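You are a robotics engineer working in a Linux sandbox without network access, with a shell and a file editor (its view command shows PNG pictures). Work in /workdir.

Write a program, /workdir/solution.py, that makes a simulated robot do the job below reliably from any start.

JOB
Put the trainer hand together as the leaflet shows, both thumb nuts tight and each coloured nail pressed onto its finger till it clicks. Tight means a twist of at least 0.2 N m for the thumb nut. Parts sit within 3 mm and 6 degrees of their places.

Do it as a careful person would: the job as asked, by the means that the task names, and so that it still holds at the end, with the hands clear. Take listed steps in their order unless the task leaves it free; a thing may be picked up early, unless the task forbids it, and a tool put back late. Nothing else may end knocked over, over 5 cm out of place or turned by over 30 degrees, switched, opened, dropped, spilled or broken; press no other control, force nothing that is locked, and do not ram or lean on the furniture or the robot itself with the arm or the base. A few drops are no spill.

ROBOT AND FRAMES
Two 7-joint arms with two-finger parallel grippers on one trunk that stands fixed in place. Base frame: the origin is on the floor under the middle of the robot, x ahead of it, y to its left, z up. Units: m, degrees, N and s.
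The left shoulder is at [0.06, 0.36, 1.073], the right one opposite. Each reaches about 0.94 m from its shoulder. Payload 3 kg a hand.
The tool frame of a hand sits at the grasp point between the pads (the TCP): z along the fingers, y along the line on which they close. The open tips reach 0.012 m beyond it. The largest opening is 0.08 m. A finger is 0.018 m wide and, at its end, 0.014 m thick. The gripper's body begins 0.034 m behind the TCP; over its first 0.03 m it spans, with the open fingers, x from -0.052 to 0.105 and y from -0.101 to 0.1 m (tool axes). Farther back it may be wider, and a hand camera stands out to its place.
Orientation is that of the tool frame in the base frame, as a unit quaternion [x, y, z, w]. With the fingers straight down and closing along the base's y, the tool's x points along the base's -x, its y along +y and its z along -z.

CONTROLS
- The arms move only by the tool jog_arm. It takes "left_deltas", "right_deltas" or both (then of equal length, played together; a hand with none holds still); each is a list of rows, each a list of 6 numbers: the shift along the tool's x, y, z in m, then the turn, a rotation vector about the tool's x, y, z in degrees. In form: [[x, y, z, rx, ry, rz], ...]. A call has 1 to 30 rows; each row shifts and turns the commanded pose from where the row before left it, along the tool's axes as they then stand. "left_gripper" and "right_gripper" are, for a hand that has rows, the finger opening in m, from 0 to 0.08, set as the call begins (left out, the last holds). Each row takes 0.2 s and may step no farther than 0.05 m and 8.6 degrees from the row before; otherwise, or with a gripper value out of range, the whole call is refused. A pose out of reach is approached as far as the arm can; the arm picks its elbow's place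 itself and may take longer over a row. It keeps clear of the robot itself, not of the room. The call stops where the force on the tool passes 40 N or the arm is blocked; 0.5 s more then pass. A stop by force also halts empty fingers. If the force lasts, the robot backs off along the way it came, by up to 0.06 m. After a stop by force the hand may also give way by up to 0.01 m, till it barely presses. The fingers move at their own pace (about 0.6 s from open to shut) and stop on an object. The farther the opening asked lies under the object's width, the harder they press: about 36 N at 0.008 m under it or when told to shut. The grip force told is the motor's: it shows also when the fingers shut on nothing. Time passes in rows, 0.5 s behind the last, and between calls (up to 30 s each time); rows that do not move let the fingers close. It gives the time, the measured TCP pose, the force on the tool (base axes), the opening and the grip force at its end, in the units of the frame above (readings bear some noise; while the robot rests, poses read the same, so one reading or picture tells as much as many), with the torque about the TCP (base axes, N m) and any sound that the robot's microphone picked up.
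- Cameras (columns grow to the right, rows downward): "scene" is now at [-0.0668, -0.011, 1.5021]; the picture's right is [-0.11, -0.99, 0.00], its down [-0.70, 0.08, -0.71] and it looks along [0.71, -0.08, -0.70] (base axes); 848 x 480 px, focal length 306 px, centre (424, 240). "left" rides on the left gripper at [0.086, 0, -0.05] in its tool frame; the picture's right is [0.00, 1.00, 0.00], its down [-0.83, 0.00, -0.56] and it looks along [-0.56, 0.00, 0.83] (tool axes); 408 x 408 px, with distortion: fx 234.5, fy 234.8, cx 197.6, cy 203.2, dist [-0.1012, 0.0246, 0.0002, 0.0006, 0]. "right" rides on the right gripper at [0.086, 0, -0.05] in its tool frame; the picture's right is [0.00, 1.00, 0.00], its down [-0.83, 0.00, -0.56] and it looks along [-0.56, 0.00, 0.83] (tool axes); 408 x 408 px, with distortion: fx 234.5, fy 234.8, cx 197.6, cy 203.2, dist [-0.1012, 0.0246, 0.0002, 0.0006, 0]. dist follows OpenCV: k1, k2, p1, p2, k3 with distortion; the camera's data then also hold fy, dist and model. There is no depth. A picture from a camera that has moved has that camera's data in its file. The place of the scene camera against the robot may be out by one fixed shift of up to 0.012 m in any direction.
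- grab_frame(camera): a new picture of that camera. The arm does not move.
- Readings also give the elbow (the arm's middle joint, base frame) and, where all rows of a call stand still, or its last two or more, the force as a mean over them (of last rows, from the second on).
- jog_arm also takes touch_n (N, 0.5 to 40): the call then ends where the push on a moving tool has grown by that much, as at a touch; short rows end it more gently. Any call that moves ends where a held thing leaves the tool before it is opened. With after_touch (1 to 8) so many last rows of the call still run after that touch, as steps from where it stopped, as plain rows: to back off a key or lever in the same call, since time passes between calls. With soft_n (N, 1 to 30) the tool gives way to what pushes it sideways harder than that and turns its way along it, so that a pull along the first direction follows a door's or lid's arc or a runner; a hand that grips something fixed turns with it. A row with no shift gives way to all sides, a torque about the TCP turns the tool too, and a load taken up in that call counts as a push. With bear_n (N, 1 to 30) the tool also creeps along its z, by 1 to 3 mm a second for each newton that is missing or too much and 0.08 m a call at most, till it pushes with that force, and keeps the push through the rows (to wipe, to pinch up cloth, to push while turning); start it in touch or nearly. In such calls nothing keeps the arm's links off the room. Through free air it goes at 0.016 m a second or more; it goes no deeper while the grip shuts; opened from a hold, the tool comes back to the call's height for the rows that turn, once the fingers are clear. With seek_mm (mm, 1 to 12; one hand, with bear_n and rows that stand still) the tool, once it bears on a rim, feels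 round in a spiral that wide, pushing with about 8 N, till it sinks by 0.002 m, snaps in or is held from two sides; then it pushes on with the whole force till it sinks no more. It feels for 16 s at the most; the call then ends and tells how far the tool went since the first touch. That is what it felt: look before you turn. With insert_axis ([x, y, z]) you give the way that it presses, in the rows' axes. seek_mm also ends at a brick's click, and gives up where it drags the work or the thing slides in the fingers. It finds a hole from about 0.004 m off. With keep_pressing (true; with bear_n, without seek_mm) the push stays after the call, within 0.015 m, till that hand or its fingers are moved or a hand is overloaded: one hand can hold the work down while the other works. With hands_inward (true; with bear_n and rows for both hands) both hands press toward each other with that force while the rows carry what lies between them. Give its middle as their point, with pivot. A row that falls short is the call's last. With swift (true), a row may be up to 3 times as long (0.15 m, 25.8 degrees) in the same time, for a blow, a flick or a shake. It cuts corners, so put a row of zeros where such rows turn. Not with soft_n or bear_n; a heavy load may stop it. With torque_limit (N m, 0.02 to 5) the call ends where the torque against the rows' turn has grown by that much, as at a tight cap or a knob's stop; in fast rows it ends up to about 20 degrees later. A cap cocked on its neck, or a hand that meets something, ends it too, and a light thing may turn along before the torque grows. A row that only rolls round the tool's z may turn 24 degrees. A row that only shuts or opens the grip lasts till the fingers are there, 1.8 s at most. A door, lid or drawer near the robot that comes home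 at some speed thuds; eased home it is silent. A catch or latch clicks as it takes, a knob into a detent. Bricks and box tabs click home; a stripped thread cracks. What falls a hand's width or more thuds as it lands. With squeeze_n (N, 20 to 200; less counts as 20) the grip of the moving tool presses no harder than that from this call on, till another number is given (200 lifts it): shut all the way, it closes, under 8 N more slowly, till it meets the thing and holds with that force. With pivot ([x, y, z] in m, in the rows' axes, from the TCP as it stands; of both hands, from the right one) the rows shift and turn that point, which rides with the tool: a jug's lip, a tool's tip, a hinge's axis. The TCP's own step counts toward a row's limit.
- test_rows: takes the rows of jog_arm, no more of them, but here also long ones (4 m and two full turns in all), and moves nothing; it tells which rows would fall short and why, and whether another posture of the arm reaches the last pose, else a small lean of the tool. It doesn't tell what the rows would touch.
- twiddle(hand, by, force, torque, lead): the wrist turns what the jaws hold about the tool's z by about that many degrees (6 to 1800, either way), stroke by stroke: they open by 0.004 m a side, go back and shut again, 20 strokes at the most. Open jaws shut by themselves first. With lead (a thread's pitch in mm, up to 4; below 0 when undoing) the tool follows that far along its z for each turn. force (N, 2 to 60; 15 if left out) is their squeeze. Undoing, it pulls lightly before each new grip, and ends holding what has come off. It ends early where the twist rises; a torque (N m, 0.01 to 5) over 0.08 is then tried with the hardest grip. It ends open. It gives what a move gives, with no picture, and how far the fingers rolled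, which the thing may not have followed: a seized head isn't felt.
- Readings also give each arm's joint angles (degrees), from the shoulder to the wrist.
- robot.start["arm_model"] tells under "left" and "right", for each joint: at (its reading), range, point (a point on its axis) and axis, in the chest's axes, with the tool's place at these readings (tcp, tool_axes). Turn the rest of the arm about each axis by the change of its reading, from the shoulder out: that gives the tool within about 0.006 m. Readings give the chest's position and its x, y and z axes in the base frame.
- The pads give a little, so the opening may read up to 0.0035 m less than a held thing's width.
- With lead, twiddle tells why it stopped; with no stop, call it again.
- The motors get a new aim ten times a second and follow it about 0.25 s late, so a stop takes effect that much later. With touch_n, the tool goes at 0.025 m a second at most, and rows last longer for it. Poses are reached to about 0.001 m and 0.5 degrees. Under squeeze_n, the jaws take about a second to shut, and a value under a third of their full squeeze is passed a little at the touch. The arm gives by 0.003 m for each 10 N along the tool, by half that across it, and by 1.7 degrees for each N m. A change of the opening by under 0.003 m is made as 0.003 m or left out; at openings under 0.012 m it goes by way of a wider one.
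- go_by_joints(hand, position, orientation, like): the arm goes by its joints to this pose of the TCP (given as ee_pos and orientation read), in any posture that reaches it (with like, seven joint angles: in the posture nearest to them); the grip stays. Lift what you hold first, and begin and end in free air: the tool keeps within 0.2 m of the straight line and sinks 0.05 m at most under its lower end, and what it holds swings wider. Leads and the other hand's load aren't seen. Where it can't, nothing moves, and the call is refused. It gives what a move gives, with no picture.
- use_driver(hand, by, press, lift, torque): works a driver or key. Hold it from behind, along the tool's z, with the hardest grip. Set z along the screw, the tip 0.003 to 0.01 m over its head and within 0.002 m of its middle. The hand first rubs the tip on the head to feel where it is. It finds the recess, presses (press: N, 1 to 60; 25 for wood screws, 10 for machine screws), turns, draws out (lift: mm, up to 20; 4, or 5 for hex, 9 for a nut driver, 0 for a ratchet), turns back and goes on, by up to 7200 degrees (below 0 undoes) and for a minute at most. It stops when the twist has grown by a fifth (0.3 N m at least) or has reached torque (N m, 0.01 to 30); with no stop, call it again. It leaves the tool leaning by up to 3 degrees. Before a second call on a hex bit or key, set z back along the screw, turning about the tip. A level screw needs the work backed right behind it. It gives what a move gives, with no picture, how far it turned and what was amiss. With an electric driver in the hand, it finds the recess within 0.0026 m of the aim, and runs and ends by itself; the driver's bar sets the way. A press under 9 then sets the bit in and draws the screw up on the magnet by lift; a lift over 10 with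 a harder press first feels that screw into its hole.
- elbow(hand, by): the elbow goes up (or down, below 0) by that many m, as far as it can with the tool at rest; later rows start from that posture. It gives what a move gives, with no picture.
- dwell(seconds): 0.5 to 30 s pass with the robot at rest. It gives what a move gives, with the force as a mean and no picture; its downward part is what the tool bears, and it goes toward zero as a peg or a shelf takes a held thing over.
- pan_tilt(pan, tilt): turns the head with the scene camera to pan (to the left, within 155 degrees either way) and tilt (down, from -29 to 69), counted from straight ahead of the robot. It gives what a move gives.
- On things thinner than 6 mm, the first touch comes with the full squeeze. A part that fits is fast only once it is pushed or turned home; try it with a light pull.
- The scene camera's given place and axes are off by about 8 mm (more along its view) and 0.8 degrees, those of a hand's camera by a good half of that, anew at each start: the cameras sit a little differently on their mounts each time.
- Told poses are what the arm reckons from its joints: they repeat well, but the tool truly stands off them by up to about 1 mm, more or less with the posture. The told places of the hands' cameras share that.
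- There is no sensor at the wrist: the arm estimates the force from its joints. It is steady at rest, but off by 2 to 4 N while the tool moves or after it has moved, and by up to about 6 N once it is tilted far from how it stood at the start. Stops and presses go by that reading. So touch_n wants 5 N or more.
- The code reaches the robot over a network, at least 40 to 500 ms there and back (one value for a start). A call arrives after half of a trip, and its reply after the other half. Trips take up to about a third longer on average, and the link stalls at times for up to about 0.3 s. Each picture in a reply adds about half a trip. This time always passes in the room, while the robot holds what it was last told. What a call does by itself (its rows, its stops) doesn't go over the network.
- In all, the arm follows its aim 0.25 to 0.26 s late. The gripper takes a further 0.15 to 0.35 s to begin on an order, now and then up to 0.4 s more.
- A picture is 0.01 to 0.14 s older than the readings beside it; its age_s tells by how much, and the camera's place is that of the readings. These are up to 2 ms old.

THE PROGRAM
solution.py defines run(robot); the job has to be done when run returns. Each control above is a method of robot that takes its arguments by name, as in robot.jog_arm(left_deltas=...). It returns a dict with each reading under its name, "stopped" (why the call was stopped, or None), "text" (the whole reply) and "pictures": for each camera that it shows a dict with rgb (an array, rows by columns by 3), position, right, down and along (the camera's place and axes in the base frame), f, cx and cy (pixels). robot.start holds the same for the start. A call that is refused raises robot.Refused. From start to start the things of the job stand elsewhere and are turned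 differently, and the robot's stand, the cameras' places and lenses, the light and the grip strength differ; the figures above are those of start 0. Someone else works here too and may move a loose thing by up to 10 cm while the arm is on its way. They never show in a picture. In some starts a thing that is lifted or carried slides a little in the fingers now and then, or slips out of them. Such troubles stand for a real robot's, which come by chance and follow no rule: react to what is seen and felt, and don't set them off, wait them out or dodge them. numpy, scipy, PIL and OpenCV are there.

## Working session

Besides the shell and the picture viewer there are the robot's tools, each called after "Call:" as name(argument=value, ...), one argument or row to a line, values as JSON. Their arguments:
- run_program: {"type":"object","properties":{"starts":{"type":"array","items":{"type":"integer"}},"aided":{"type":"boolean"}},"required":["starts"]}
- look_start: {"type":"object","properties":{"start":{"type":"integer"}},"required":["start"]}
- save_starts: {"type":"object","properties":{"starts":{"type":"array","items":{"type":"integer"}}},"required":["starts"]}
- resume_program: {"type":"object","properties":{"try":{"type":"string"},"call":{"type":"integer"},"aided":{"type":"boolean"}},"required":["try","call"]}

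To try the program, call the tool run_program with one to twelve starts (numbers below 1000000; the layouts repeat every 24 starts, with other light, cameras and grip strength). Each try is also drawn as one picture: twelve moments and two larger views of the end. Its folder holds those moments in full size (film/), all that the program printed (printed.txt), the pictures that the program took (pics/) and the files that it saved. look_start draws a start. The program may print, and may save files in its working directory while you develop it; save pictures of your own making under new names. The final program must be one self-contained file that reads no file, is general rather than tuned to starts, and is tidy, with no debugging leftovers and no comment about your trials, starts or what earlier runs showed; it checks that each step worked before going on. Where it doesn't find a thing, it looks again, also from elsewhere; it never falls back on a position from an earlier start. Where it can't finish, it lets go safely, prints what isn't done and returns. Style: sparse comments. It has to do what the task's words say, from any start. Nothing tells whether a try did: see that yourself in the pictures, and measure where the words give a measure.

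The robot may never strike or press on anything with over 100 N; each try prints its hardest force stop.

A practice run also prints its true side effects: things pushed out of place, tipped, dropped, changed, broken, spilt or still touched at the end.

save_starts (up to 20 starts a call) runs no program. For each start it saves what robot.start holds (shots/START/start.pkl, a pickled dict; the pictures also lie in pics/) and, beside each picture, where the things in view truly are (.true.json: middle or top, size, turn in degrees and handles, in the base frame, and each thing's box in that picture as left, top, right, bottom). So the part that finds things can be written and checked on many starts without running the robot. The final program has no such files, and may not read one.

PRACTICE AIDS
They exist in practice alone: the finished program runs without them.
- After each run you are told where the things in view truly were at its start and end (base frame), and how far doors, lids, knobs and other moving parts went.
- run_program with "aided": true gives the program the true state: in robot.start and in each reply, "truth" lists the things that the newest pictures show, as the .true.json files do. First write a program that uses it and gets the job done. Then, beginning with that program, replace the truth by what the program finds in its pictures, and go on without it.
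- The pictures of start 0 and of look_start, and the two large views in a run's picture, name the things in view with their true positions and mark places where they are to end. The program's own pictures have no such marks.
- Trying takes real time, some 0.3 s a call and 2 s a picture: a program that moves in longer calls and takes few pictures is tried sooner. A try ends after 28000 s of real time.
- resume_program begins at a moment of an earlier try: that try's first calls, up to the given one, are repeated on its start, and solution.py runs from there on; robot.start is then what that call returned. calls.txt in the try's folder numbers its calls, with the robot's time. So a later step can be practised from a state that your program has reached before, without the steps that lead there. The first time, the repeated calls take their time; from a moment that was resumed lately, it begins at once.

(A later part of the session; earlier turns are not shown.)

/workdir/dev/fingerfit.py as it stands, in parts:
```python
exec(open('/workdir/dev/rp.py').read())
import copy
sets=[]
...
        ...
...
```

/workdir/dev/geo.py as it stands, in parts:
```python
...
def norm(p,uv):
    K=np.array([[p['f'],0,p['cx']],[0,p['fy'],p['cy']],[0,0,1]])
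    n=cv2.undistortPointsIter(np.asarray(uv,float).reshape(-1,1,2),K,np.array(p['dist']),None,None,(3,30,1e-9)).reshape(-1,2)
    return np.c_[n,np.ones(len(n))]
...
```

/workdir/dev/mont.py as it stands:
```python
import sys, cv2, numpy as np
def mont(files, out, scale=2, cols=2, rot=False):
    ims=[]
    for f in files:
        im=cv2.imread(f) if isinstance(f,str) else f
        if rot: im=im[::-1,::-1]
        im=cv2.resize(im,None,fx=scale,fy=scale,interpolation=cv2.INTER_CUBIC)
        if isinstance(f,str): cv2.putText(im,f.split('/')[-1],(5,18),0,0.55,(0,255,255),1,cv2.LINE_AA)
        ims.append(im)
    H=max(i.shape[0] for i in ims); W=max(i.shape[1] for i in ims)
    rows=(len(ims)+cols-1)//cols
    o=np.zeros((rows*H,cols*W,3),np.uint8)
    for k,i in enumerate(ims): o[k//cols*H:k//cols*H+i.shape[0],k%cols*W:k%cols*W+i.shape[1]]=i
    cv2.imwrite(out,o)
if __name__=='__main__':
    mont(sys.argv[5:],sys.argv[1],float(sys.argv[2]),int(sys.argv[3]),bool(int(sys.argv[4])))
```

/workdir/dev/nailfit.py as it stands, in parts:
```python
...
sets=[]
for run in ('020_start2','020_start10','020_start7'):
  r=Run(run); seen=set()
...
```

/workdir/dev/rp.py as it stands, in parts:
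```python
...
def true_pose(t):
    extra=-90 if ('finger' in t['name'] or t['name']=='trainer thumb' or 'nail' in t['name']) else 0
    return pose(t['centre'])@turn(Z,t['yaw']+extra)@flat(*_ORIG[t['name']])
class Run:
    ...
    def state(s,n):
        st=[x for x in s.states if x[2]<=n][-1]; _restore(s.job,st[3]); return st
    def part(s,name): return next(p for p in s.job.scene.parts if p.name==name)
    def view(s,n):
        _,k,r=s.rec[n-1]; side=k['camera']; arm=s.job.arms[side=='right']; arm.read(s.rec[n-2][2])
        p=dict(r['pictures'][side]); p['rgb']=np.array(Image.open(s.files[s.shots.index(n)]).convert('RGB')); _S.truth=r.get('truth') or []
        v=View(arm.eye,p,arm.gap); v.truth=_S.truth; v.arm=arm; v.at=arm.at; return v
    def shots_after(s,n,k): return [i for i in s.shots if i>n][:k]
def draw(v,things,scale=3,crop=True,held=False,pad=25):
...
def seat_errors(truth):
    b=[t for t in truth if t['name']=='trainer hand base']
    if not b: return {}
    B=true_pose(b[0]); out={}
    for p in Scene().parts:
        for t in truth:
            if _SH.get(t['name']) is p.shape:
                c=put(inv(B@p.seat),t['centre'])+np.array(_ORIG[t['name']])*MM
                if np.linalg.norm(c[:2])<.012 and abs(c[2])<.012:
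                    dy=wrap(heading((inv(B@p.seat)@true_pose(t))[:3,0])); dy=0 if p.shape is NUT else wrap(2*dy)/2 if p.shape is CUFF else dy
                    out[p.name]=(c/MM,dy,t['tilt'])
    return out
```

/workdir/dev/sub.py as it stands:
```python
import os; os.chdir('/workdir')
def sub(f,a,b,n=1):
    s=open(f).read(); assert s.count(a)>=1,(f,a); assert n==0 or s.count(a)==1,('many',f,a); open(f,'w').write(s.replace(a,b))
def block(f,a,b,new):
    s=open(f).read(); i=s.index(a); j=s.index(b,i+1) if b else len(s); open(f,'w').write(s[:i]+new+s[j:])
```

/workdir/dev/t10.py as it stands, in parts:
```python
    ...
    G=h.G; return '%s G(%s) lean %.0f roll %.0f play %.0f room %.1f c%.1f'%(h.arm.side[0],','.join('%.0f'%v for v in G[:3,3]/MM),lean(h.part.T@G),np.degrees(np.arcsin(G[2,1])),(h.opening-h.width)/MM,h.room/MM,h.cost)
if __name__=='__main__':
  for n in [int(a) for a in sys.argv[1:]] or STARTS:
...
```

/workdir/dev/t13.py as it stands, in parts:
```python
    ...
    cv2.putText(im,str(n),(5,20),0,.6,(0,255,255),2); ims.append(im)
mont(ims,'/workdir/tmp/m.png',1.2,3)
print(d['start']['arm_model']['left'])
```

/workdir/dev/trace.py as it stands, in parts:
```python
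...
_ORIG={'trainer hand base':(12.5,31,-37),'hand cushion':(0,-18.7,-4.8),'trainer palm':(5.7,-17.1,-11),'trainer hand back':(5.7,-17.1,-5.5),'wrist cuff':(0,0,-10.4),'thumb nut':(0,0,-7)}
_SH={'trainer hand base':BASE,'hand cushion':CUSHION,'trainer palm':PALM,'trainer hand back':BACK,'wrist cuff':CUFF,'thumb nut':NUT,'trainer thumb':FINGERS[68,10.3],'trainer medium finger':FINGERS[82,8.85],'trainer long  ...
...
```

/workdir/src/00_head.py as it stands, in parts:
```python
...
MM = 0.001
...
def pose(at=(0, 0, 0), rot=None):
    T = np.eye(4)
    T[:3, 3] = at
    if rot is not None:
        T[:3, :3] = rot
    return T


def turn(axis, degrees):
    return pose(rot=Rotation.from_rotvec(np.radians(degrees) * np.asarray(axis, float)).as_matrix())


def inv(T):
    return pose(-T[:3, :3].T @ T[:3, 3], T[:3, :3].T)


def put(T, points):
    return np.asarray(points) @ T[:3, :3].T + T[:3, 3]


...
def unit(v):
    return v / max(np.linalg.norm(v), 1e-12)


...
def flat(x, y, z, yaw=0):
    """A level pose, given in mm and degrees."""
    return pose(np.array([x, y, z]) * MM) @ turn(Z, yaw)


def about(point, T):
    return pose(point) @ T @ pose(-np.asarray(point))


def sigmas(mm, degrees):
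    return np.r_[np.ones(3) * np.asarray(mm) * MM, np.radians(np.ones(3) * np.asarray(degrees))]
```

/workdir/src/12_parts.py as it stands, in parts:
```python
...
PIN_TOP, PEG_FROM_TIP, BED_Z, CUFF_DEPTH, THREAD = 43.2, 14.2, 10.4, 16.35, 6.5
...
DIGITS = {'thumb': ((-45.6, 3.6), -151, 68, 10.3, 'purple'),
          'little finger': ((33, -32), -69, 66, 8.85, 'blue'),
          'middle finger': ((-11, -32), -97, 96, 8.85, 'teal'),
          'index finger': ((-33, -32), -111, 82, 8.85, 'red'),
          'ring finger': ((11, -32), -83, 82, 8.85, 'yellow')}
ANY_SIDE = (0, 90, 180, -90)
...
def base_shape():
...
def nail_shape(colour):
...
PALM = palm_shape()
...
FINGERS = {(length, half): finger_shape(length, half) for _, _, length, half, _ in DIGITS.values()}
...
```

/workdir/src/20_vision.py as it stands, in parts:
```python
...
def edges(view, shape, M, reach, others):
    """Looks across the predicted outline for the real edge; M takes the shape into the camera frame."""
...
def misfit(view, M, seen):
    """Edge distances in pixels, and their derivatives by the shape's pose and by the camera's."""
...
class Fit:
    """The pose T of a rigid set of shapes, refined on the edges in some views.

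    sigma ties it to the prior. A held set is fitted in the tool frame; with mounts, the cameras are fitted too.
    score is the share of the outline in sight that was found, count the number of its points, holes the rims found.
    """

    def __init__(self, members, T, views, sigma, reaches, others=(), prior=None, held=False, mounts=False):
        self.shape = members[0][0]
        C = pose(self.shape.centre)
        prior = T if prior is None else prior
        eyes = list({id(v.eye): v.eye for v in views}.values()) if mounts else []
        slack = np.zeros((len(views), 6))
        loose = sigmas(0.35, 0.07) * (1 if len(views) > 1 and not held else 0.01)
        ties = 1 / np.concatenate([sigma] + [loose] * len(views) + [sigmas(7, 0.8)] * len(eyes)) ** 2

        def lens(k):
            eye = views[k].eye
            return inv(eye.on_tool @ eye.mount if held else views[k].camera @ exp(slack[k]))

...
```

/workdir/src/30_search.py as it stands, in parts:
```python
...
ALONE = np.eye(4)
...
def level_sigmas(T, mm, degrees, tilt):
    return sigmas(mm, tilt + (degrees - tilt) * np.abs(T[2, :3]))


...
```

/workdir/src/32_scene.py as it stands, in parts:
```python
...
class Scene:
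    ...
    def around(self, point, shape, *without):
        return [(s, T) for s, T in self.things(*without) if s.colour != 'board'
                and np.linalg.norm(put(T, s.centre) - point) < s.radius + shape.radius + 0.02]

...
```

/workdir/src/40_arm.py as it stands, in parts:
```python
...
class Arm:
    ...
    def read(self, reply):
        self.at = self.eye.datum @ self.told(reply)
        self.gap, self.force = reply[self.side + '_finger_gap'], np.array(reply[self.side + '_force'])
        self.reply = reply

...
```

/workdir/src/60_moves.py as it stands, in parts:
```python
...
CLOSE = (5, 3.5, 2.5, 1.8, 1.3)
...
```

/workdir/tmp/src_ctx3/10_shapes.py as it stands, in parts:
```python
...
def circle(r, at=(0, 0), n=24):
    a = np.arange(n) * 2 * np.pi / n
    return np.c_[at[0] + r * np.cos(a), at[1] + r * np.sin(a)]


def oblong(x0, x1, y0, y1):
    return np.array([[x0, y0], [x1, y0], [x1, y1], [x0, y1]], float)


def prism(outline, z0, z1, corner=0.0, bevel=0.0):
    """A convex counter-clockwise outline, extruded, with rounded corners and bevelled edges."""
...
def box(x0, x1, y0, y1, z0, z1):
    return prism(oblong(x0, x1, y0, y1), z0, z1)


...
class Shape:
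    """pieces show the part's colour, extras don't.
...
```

```bash
cd /workdir && cat > /tmp/a.py <<'E'
exec(open('/workdir/dev/rp.py').read())
ims=[]
for run,k in (('020_start19',[1,4,6,7]),('020_start17',[0,2,4,5])):
  r=Run(run); sts=[s for s in r.states if s[0]=='look_in_hand' and ('finger' in s[1] or 'thumb' in s[1])]
  for st in [sts[min(i,len(sts)-1)] for i in k]:
    n=st[2]+1; r.state(st[2]); v=r.view(n); p=r.part(st[1]); G=st[4]; sc=r.job.scene
    im=draw(v,[(p.shape,v.at@inv(G)),(PALM,sc.base@r.part('palm').seat,(0,0,255))],scale=2,crop=False)[130:816,190:620].copy(); cv2.putText(im,run[-2:]+' %d '%n+st[1],(5,20),0,.7,(255,255,255),2); ims.append(im)
mont(ims,'/workdir/tmp/m.png',1,4)
E
python3 /tmp/a.py
```

```text
(no output)
```

View /workdir/tmp/m.png

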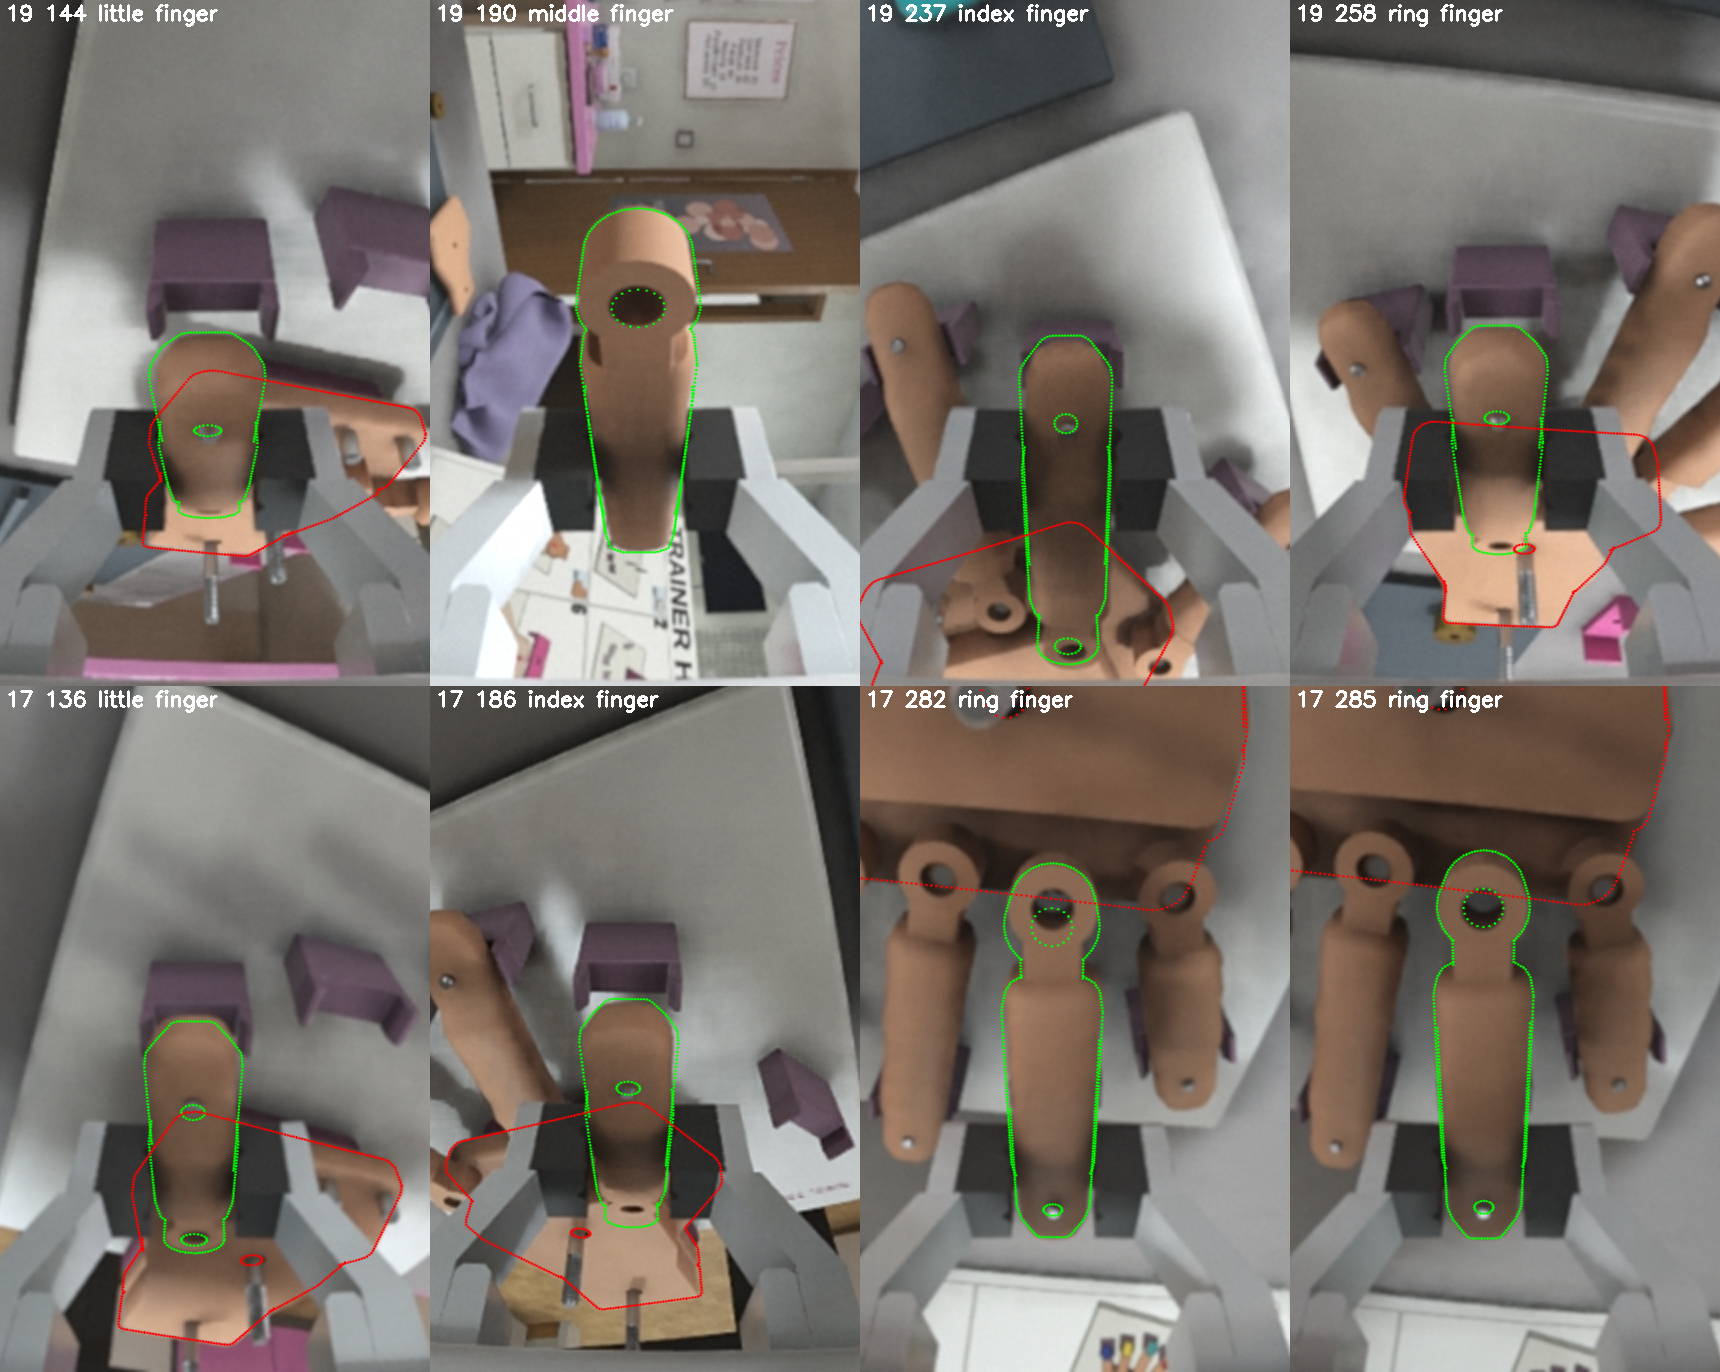

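```bash
cd /workdir && python3 - <<'E'
import sys; sys.path.insert(0,'/workdir/dev')
from sub import *
block('src/12_parts.py','def nail_shape(colour):','BASE = base_shape()','''def nail_shape(colour):
    stations = [(-10.3, 2.8, 3.1), (-9.5, 4.7, 3.5), (-7, 6.9, 4.6), (-2, 7.5, 5.2), (6, 7.6, 5.5),
                (12, 6.9, 5.4), (16, 5.4, 4.4), (18.4, 3.4, 3.8), (20, 0.9, 3.4)]
    section = [(0.83, 0), (1, 0.3), (1, 0.65), (0.88, 0.85), (0.27, 1)]
    corners = [(x, side * half * y, top * z) for x, half, top in stations for y, z in section for side in (1, -1)]
    pinches = [(-8, 0, 1.8, Y, 15, 6), (2, 0, 1.8, Y, 15.2, 0), (12.5, 0, 1.8, Y, 15.2, 6), (4, 0, 2.75, Z, 5.5, 0)]
    return Shape(colour, [corners], [(0, 0, 0, 1.8, -1)], (), pinches, ANY_SIDE)


''')
E
cat > dev/fingerfit.py <<'E'
exec(open('/workdir/dev/rp.py').read())
import copy
sets=[]
for run in ('020_start2','020_start10','020_start7','020_start13','020_start17','020_start19'):
  r=Run(run); seen=set(); first=None
  for i,st in enumerate(r.states):
    if not ('finger' in st[1] or st[1]=='thumb'): continue
    key=DIGITS[st[1]][2:4]
    if st[0]=='pick':
        first=st
        if st[1] in seen or len(seen)>=3 and run not in('020_start2','020_start19'): continue
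        seen.add(st[1]); r.state(st[2]); p=r.part(st[1]); T=p.T
        vs=[r.view(n) for n in [s for s in r.shots if s<=st[2]][-2:]+r.shots_after(st[2],1)]
        for v in vs: v.eye=copy.deepcopy(v.eye)
        t=[t for v in vs for t in v.truth if _SH.get(t['name']) is p.shape and np.linalg.norm(t['centre']-p.centre)<.01]
        if t: sets.append([key,T,vs,t[0],None])
    if st[0]=='look_in_hand' and first is not None and first[1]==st[1]:
        first=None; r.state(st[2]); v=r.view(st[2]+1); v.eye=copy.deepcopy(v.eye); p=r.part(st[1]); T=v.at@inv(st[4])
        t=[t for t in v.truth if _SH.get(t['name']) is p.shape and np.linalg.norm(t['centre']-put(T,p.shape.centre))<.01]
        if t and t[0]['tilt']<20 and len(sets)%2: sets.append([key,inv(st[4]),[v],t[0],(v.at,r.job.scene.around(v.at[:3,3],p.shape))])
print(len(sets),sum(s[4] is not None for s in sets),sets[0][3])
def shape(length,half,q):
    half=half+q[0]; top,bed,z0,r,rb=q[1:6]
    b=np.vstack([prism(oblong(20,length-q[6],-half,half),z0,bed,rb+.1,rb),prism(oblong(20,length+q[7],q[8]-half,half-q[8]),q[9],q[10],2.6,2.5)])
    pieces=[prism(circle(q[11]),0,q[12]),box(0,16,-5.1,5.1,0,q[12]),b,prism(oblong(q[13],length-q[14],-half,half),z0,top,r+.1,r)]
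    peg=length-q[15]
    return Shape('skin',pieces,[(0,0,q[12],3.2,1),(0,0,0,3.2,-1),(peg,0,q[16],2.1,1)])
def ev(q,show=False):
    sh={k:shape(*k,q) for k in FINGERS}; tot=[]; errs=[]; herr=[]
    for s in sets:
        k,T,vs,t,held=s
        f=Fit([(sh[k],ALONE)],T,vs,sigmas((2,.4,2),(.7,5,.7)) if held else level_sigmas(T,10,20,12),(2.5,1.5,1.3) if not held or not show else CLOSE[1:],held[1] if held else (),held=bool(held)); tot.append(f.score)
        if show:
            W=held[0]@f.T if held else f.T; s[1]=f.T
            e=np.r_[W[:3,:3].T@(put(W,np.array([(k[0]-7.5)/2,0,7.4])*MM)-t['centre'])/MM,f.score,np.degrees(np.arccos(W[2,2]))-t['tilt']]
            if held: herr.append(e)
            elif t['tilt']<3: errs.append(e)
    if show: print(' free',np.mean(errs,0).round(2),np.std(errs,0).round(2),' held',np.mean(herr,0).round(2),np.std(herr,0).round(2))
    return np.mean(tot)
q=np.array([0,13.7,10.4,0,4.4,4.4,3.5,0,3.6,1.65,10.4,7.5,10.5,11.9,22.3,14.2,11.6])
step=np.r_[.2,[.5]*16]
best=ev(q,True); print(best,flush=True)
for it in range(3):
    for i in range(len(q)):
        for s in (1,-1):
            p=q.copy(); p[i]+=s*step[i]; e=ev(p)
            if e>best+3e-4: q,best=p,e; break
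    if it>=1: step*=.6
    best=ev(q,True); print(best,q.round(2).tolist(),flush=True)
E
timeout 575 python3 dev/fingerfit.py 2>&1 | tail -10
```

```text
44 22 {'name': 'trainer thumb', 'centre': [0.81, -0.36, 0.762], 'size': [0.021, 0.075, 0.015], 'yaw': -90.0, 'tilt': 0, 'foot_top_z': [0.755, 0.77]}
 free [-0.13 -0.09 -0.52  0.84  0.84] [0.72 0.44 0.78 0.04 0.33]  held [-0.67 -0.   -0.52  0.73 -1.19] [0.88 0.64 1.03 0.08 1.29]
0.777293166804358
 free [-0.12 -0.09 -0.43  0.84  0.9 ] [0.7  0.44 0.79 0.03 0.42]  held [-0.8   0.01 -0.42  0.77 -1.27] [0.96 0.64 1.13 0.07 1.56]
0.7989800399004788 [-0.2, 14.2, 9.9, -0.5, 4.4, 4.4, 3.5, 0.0, 3.1, 1.65, 10.4, 7.5, 10.5, 11.4, 21.8, 14.2, 11.6]
 free [-0.16 -0.09 -0.46  0.84  0.86] [0.7  0.45 0.82 0.04 0.33]  held [-0.9   0.01 -0.44  0.77 -1.33] [1.01 0.64 1.21 0.06 1.71]
0.7993435435619953 [-0.2, 14.2, 10.4, -0.5, 4.4, 4.4, 3.5, 0.0, 3.1, 1.65, 10.4, 7.5, 10.5, 11.4, 21.8, 14.2, 11.6]
 free [-0.48 -0.1  -0.31  0.84  1.16] [0.92 0.45 1.23 0.04 0.52]  held [-1.23  0.01 -0.18  0.78 -1.52] [0.87 0.64 1.31 0.07 1.7 ]
0.8032880050513334 [-0.2, 13.9, 10.1, -0.5, 4.4, 4.4, 3.5, 0.0, 3.1, 1.65, 10.4, 7.2, 10.5, 11.7, 21.5, 14.2, 11.6]
```

```bash
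cd /workdir && awk '/mount ring/{f=1} /mount back/{f=0} f' runs/020_start2/trace.txt | grep "pick\|put_down\|inspect" | cut -c1-170; grep -B3 -A4 "left the tool" runs/020_start10/trace.txt | cut -c1-170; grep -l "left the tool" runs/*/trace.txt runs/*/printed.txt 2>/dev/null
```

```text
 218   385  inspect ring finger True score0.88 n333 area1247 err(0.4,0.5,-0.8) yaw-88.9 tilt 90/90 at(777,-152,748) gap0.47
 218   385   pick ring finger r G(39,-10,8) lean8/82 open12 room0.8 c7.8 unsquare
 224   394   put_down ring finger r G(39,-10,8) lean8/82 open12 room0.8 c7.8 unsquare
 229   410   put_down at(710,-125,747)
 234   415  inspect ring finger True score0.89 n344 area1295 err(0.0,-0.3,-0.8) yaw-89.4 tilt 90/90 at(712,-124,748) gap0.42
 234   415   pick ring finger r G(39,-7,7) lean1/90 open12 room2.7 c0.6
 240   427   put_down ring finger r G(39,-7,7) lean1/90 open12 room2.7 c0.6
 245   444   put_down at(630,-150,747)
 250   449  inspect ring finger True score0.89 n342 area1264 err(0.2,-0.1,-1.5) yaw-90.4 tilt 90/90 at(634,-152,747) gap0.52
 250   449   pick ring finger r G(39,-8,7) lean0/90 open12 room3.5 c0.3
 256   459   put_down ring finger r G(39,-8,7) lean0/90 open12 room3.5 c0.3
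 260   472   put_down at(630,-150,747)
 265   477  inspect ring finger True score0.88 n422 area1416 err(-0.5,-0.2,-1.5) yaw-0.5 tilt 1/0 at(617,-144,746) gap0.44
 265   477   pick ring finger r G(54,0,17) lean8/8 open12 room2.6 c2.4
 282   501  inspect ring finger True score0.86 n331 area1091 err(-0.6,-0.1,-0.3) yaw0.0 tilt 1/0 seat(0.8,-0.1,0.9)
 317   839    grasp look score0.74 n105 corr(0.6,0.5,0.0)
 320   845    grasp gap24.5 F(2,1,2)
 321   846   place lift6.5 lean30 play6 c16.8
 323   850    ~ jog_arm {} row 6 (left hand): the held thing left the tool HEARD thud F (0,1,2) z113.5 gap0.0 []
 323   850   place !! Trouble the part slipped out of the grip
 323   850  bring !! Trouble the part slipped out of the grip
 323   850  recover 
 333   867  inspect rear nut True score0.65 n124 area329 err(-1.0,-3.7,-0.5) yaw0.0 tilt 90/90 at(808,60,751) gap0.00
runs/020_start10/trace.txt
runs/020_start17/trace.txt
runs/007_start0/printed.txt
```

```bash
cd /workdir && python3 - <<'E'
import sys; sys.path.insert(0,'/workdir/dev')
from sub import *
sub('src/20_vision.py',"reaches, others=(), prior=None, held=False, mounts=False):\n        self.shape = members[0][0]\n        C = pose(self.shape.centre)\n        prior = T if prior is None else prior\n","reaches, others=(), pivot=None, held=False, mounts=False):\n        self.shape, prior = members[0][0], T\n        C = pose(self.shape.centre if pivot is None else pivot)\n")
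sub('src/20_vision.py',"sigma ties it to the prior. A held","sigma ties it to the pose given, about the pivot. A held")
E
grep -n "prior=" src/*.py
cat > dev/handfit.py <<'E'
exec(open('/workdir/dev/rp.py').read())
import copy
sets=[]
for run in sys.argv[1:] or ('020_start2','020_start10','020_start7','020_start13','020_start17','020_start19'):
  r=Run(run); first=None
  for st in r.states:
    if not ('finger' in st[1] or st[1]=='thumb'): continue
    if st[0]=='pick': first=st
    if st[0]=='look_in_hand' and first is not None and first[1]==st[1]:
        first=None; r.state(st[2]); v=r.view(st[2]+1); v.eye=copy.deepcopy(v.eye); p=r.part(st[1]); T=v.at@inv(st[4]); sc=r.job.scene
        t=[t for t in v.truth if _SH.get(t['name']) is p.shape and np.linalg.norm(t['centre']-put(T,p.shape.centre))<.01]
        if t and t[0]['tilt']<20:
            t=t[0]; W=pose(t['centre'])@turn(Z,t['yaw']-90)@turn(Y,-t['tilt'])@flat(*_ORIG[t['name']])
            B=true_pose([b for b in v.truth if b['name']=='trainer hand base'][0]); e=put(sc.base,p.seat[:3,3])-put(B,p.seat[:3,3])
            sets.append((run[-2:]+st[1][:3],DIGITS[st[1]][2:4],st[4],v,pose(e*(1,1,0))@W,sc.around(v.at[:3,3],p.shape)))
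def err(v,T,W): 
    d=put(inv(W),(v.at@T)[:3,3]-0)/MM; w=W[:3,:3]@d; return np.r_[w@unit(W[:3,0]*(1,1,0)),w[2]]
def fit(sh,G,v,o,mm,reaches,deg=5):
    c=np.abs(G[:3,1]); return Fit([(sh,ALONE)],inv(G),[v],sigmas(mm-(mm-.4)*c,.7+deg*c),reaches,o,pivot=put(G,.008*Z),held=True)
if __name__=='__main__':
  for label,D in (('none',np.eye(4)),('x+3',flat(3,0,0)),('x-3',flat(-3,0,0)),('z+3',flat(0,0,3)),('pitch6',None)):
    rows=[]
    for name,k,G,v,W,o in sets:
        G0=G; G=(D if D is not None else about(put(G,.008*Z),turn(Y,6)))@G
        fs=[fit(FINGERS[k],G,v,o,*a) for a in ((.3,CLOSE[1:]),(.8,CLOSE[1:]),(2.5,CLOSE[1:]),(2.5,(12,8)+CLOSE))]
        rows.append(np.concatenate([err(v,inv(G),W)]+[np.r_[err(v,f.T,W),f.score] for f in fs]+[[fs[0].count]]))
    rows=np.array(rows)
    for nm,m in (('few',rows[:,-1]<100),('many',rows[:,-1]>=100)): print(label,nm,m.sum(),'mean',rows[m].mean(0).round(2)[:-1],'\n        std',rows[m].std(0).round(2)[:-1])
E
python3 dev/handfit.py
```

```text
none few 15 mean [ 0.57 -0.26  0.41 -0.17  0.6  -0.15  0.5   0.63 -0.99  1.03  0.67 -0.98  1.02  0.67] 
        std [1.07 1.18 1.   1.46 0.07 0.89 1.67 0.06 0.99 2.6  0.06 0.99 2.59 0.06]
none many 14 mean [ 0.31 -0.03  0.4  -0.22  0.77  0.29 -0.18  0.78  0.11 -0.11  0.78  0.11 -0.11  0.78] 
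        std [0.81 1.28 0.89 0.58 0.07 0.89 0.54 0.07 0.98 0.59 0.07 0.98 0.59 0.07]
x+3 few 15 mean [-2.41 -0.57 -2.89  2.71  0.59 -2.3   1.54  0.64 -1.53  1.06  0.67 -1.55  1.05  0.67] 
        std [1.07 1.16 1.53 3.76 0.09 1.19 2.62 0.07 1.03 2.81 0.06 1.03 2.79 0.06]
x+3 many 14 mean [-2.68 -0.26 -1.77  1.35  0.66 -0.8   0.7   0.74 -0.1   0.37  0.77 -0.1   0.37  0.77] 
        std [0.81 1.27 1.42 1.56 0.13 1.03 1.12 0.08 1.   1.57 0.08 1.01 1.55 0.08]
x-3 few 15 mean [ 3.55  0.06  3.98 -2.09  0.45  2.44 -0.52  0.53 -0.43  0.87  0.65 -0.43  0.91  0.65] 
        std [1.07 1.21 1.75 2.33 0.07 1.32 1.42 0.07 0.98 2.34 0.05 0.97 2.23 0.06]
x-3 many 14 mean [ 3.29  0.2   2.6  -1.29  0.65  1.24 -0.71  0.75  0.29 -0.21  0.78  0.3  -0.21  0.78] 
        std [0.81 1.29 1.05 1.54 0.12 0.8  0.96 0.08 0.95 0.62 0.07 0.95 0.62 0.07]
z+3 few 15 mean [ 0.88 -3.24  3.27 -8.65  0.54  0.73 -4.45  0.57 -1.06  0.    0.65 -1.08  0.04  0.66] 
        std [1.09 1.18 2.48 3.57 0.11 1.32 2.52 0.11 0.91 2.89 0.07 0.93 2.93 0.07]
z+3 many 14 mean [ 0.53 -3.02  1.23 -2.97  0.62  0.68 -1.45  0.74  0.17 -0.29  0.78  0.16 -0.28  0.78] 
        std [0.82 1.28 1.41 2.62 0.11 0.97 1.26 0.1  0.93 0.61 0.08 0.94 0.62 0.07]
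pitch6 few 15 mean [ 2.2  -4.69  0.56 -0.57  0.58  0.04  0.09  0.62 -0.67  0.3   0.66 -0.68  0.37  0.66] 
        std [1.16 1.52 1.13 1.82 0.1  0.85 1.63 0.06 0.9  2.31 0.06 0.9  2.39 0.06]
pitch6 many 14 mean [ 1.7  -4.13  0.41 -0.23  0.77  0.31 -0.21  0.78  0.11  0.36  0.76  0.14  0.08  0.77] 
        std [0.99 1.38 0.86 0.6  0.07 0.86 0.56 0.07 0.99 1.65 0.08 1.   1.23 0.07]
```

```bash
cd /workdir && cat > /tmp/a.py <<'E'
exec(open('/workdir/dev/fingerfit.py').read().split('def shape(')[0])
def shape(length,half,q):
    half-=q[8]
    b=np.vstack([prism(oblong(20,length-q[0],-half,half),0,BED_Z,4.5,4.4),prism(oblong(20,length+q[1],q[2]-half,half-q[2]),q[3],q[4],q[5]+.1,q[5])])
    pieces=[prism(circle(7.5),0,10.5),box(0,16,-5.1,5.1,0,10.5),b,prism(oblong(11.7,length-22,-half,half),-.2,q[6],4.5,4.4)]
    return Shape('skin',pieces,[(0,0,10.5,3.2,1),(0,0,0,3.2,-1),(length-q[7],0,11.6,2.1,1)])
ims=[]
def report(q,pics=False):
    sh={k:shape(*k,q) for k in FINGERS}; res={}
    for k,T,vs,t,held in sets:
        if held or t['tilt']>10: continue
        f=Fit([(sh[k],ALONE)],T,vs[:2],level_sigmas(T,10,20,.3) if t['tilt']>2 else level_sigmas(T,10,20,12),CLOSE[1:])
        for i,v in enumerate(vs):
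            M=inv(v.camera)@f.T; e=edges(v,sh[k],M,2.5,[])
            if not e: continue
            r=-misfit(v,M,e)[0]*put(M,e['points'])[:,2]/v.focal[0]/MM; p=e['points']/MM; lens=inv(M)[:3,3]/MM
            el=np.degrees(np.arctan2(lens[0]-k[0],lens[2])); ee=np.degrees(np.arctan2(-lens[0],lens[2]))
            for nm,m,a in (('tip',(p[:,0]>k[0]-6)&(abs(p[:,1])<3.5)&~e['rim'],el),('corner',(p[:,0]>k[0]-7)&(abs(p[:,1])>4.5)&~e['rim'],el),('eye',(p[:,0]<-5)&~e['rim'],ee),('side',(p[:,0]>20)&(p[:,0]<k[0]-10)&~e['rim'],0)):
                if m.sum()>1: res.setdefault((nm,int(round(a/25))*25),[]).append(np.median(r[m]))
            if pics and i==2 and el>15 and len(ims)<4: ims.append(cv2.resize(draw(v,[(sh[k],f.T)],scale=6,pad=8)[:500],(400,500)))
    print(' '.join('%s%d:%.2f(%d)'%(*k,np.mean(v),len(v)) for k,v in sorted(res.items())))
report([3.5,0,3.6,1.65,10.4,2.5,14.1,14.2,0],True)
report([3.5,0,3.6,3,10.4,2.5,14.1,14.2,.1])
mont(ims,'/workdir/tmp/m.png',1,4)
E
python3 /tmp/a.py | cut -c1-600
```

```text
44 22 {'name': 'trainer thumb', 'centre': [0.81, -0.36, 0.762], 'size': [0.021, 0.075, 0.015], 'yaw': -90.0, 'tilt': 0, 'foot_top_z': [0.755, 0.77]}
corner-50:0.06(10) corner-25:0.05(6) corner0:-0.10(16) corner25:-0.21(15) corner50:-0.03(2) eye-75:-0.48(1) eye-50:-0.03(21) eye-25:-0.04(11) eye0:0.02(4) eye25:0.14(11) side0:-0.16(49) tip-50:0.15(10) tip-25:-0.05(6) tip0:-0.19(16) tip25:-0.37(15) tip50:-0.24(2)
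corner-50:0.10(10) corner-25:0.12(6) corner0:0.02(16) corner25:-0.07(15) corner50:0.16(2) eye-75:-0.43(1) eye-50:-0.06(21) eye-25:-0.03(11) eye0:0.03(4) eye25:0.15(11) side0:-0.06(49) tip-50:0.08(10) tip-25:-0.06(6) tip0:-0.10(16) tip25:0.12(15) tip50:0.66(2)
```

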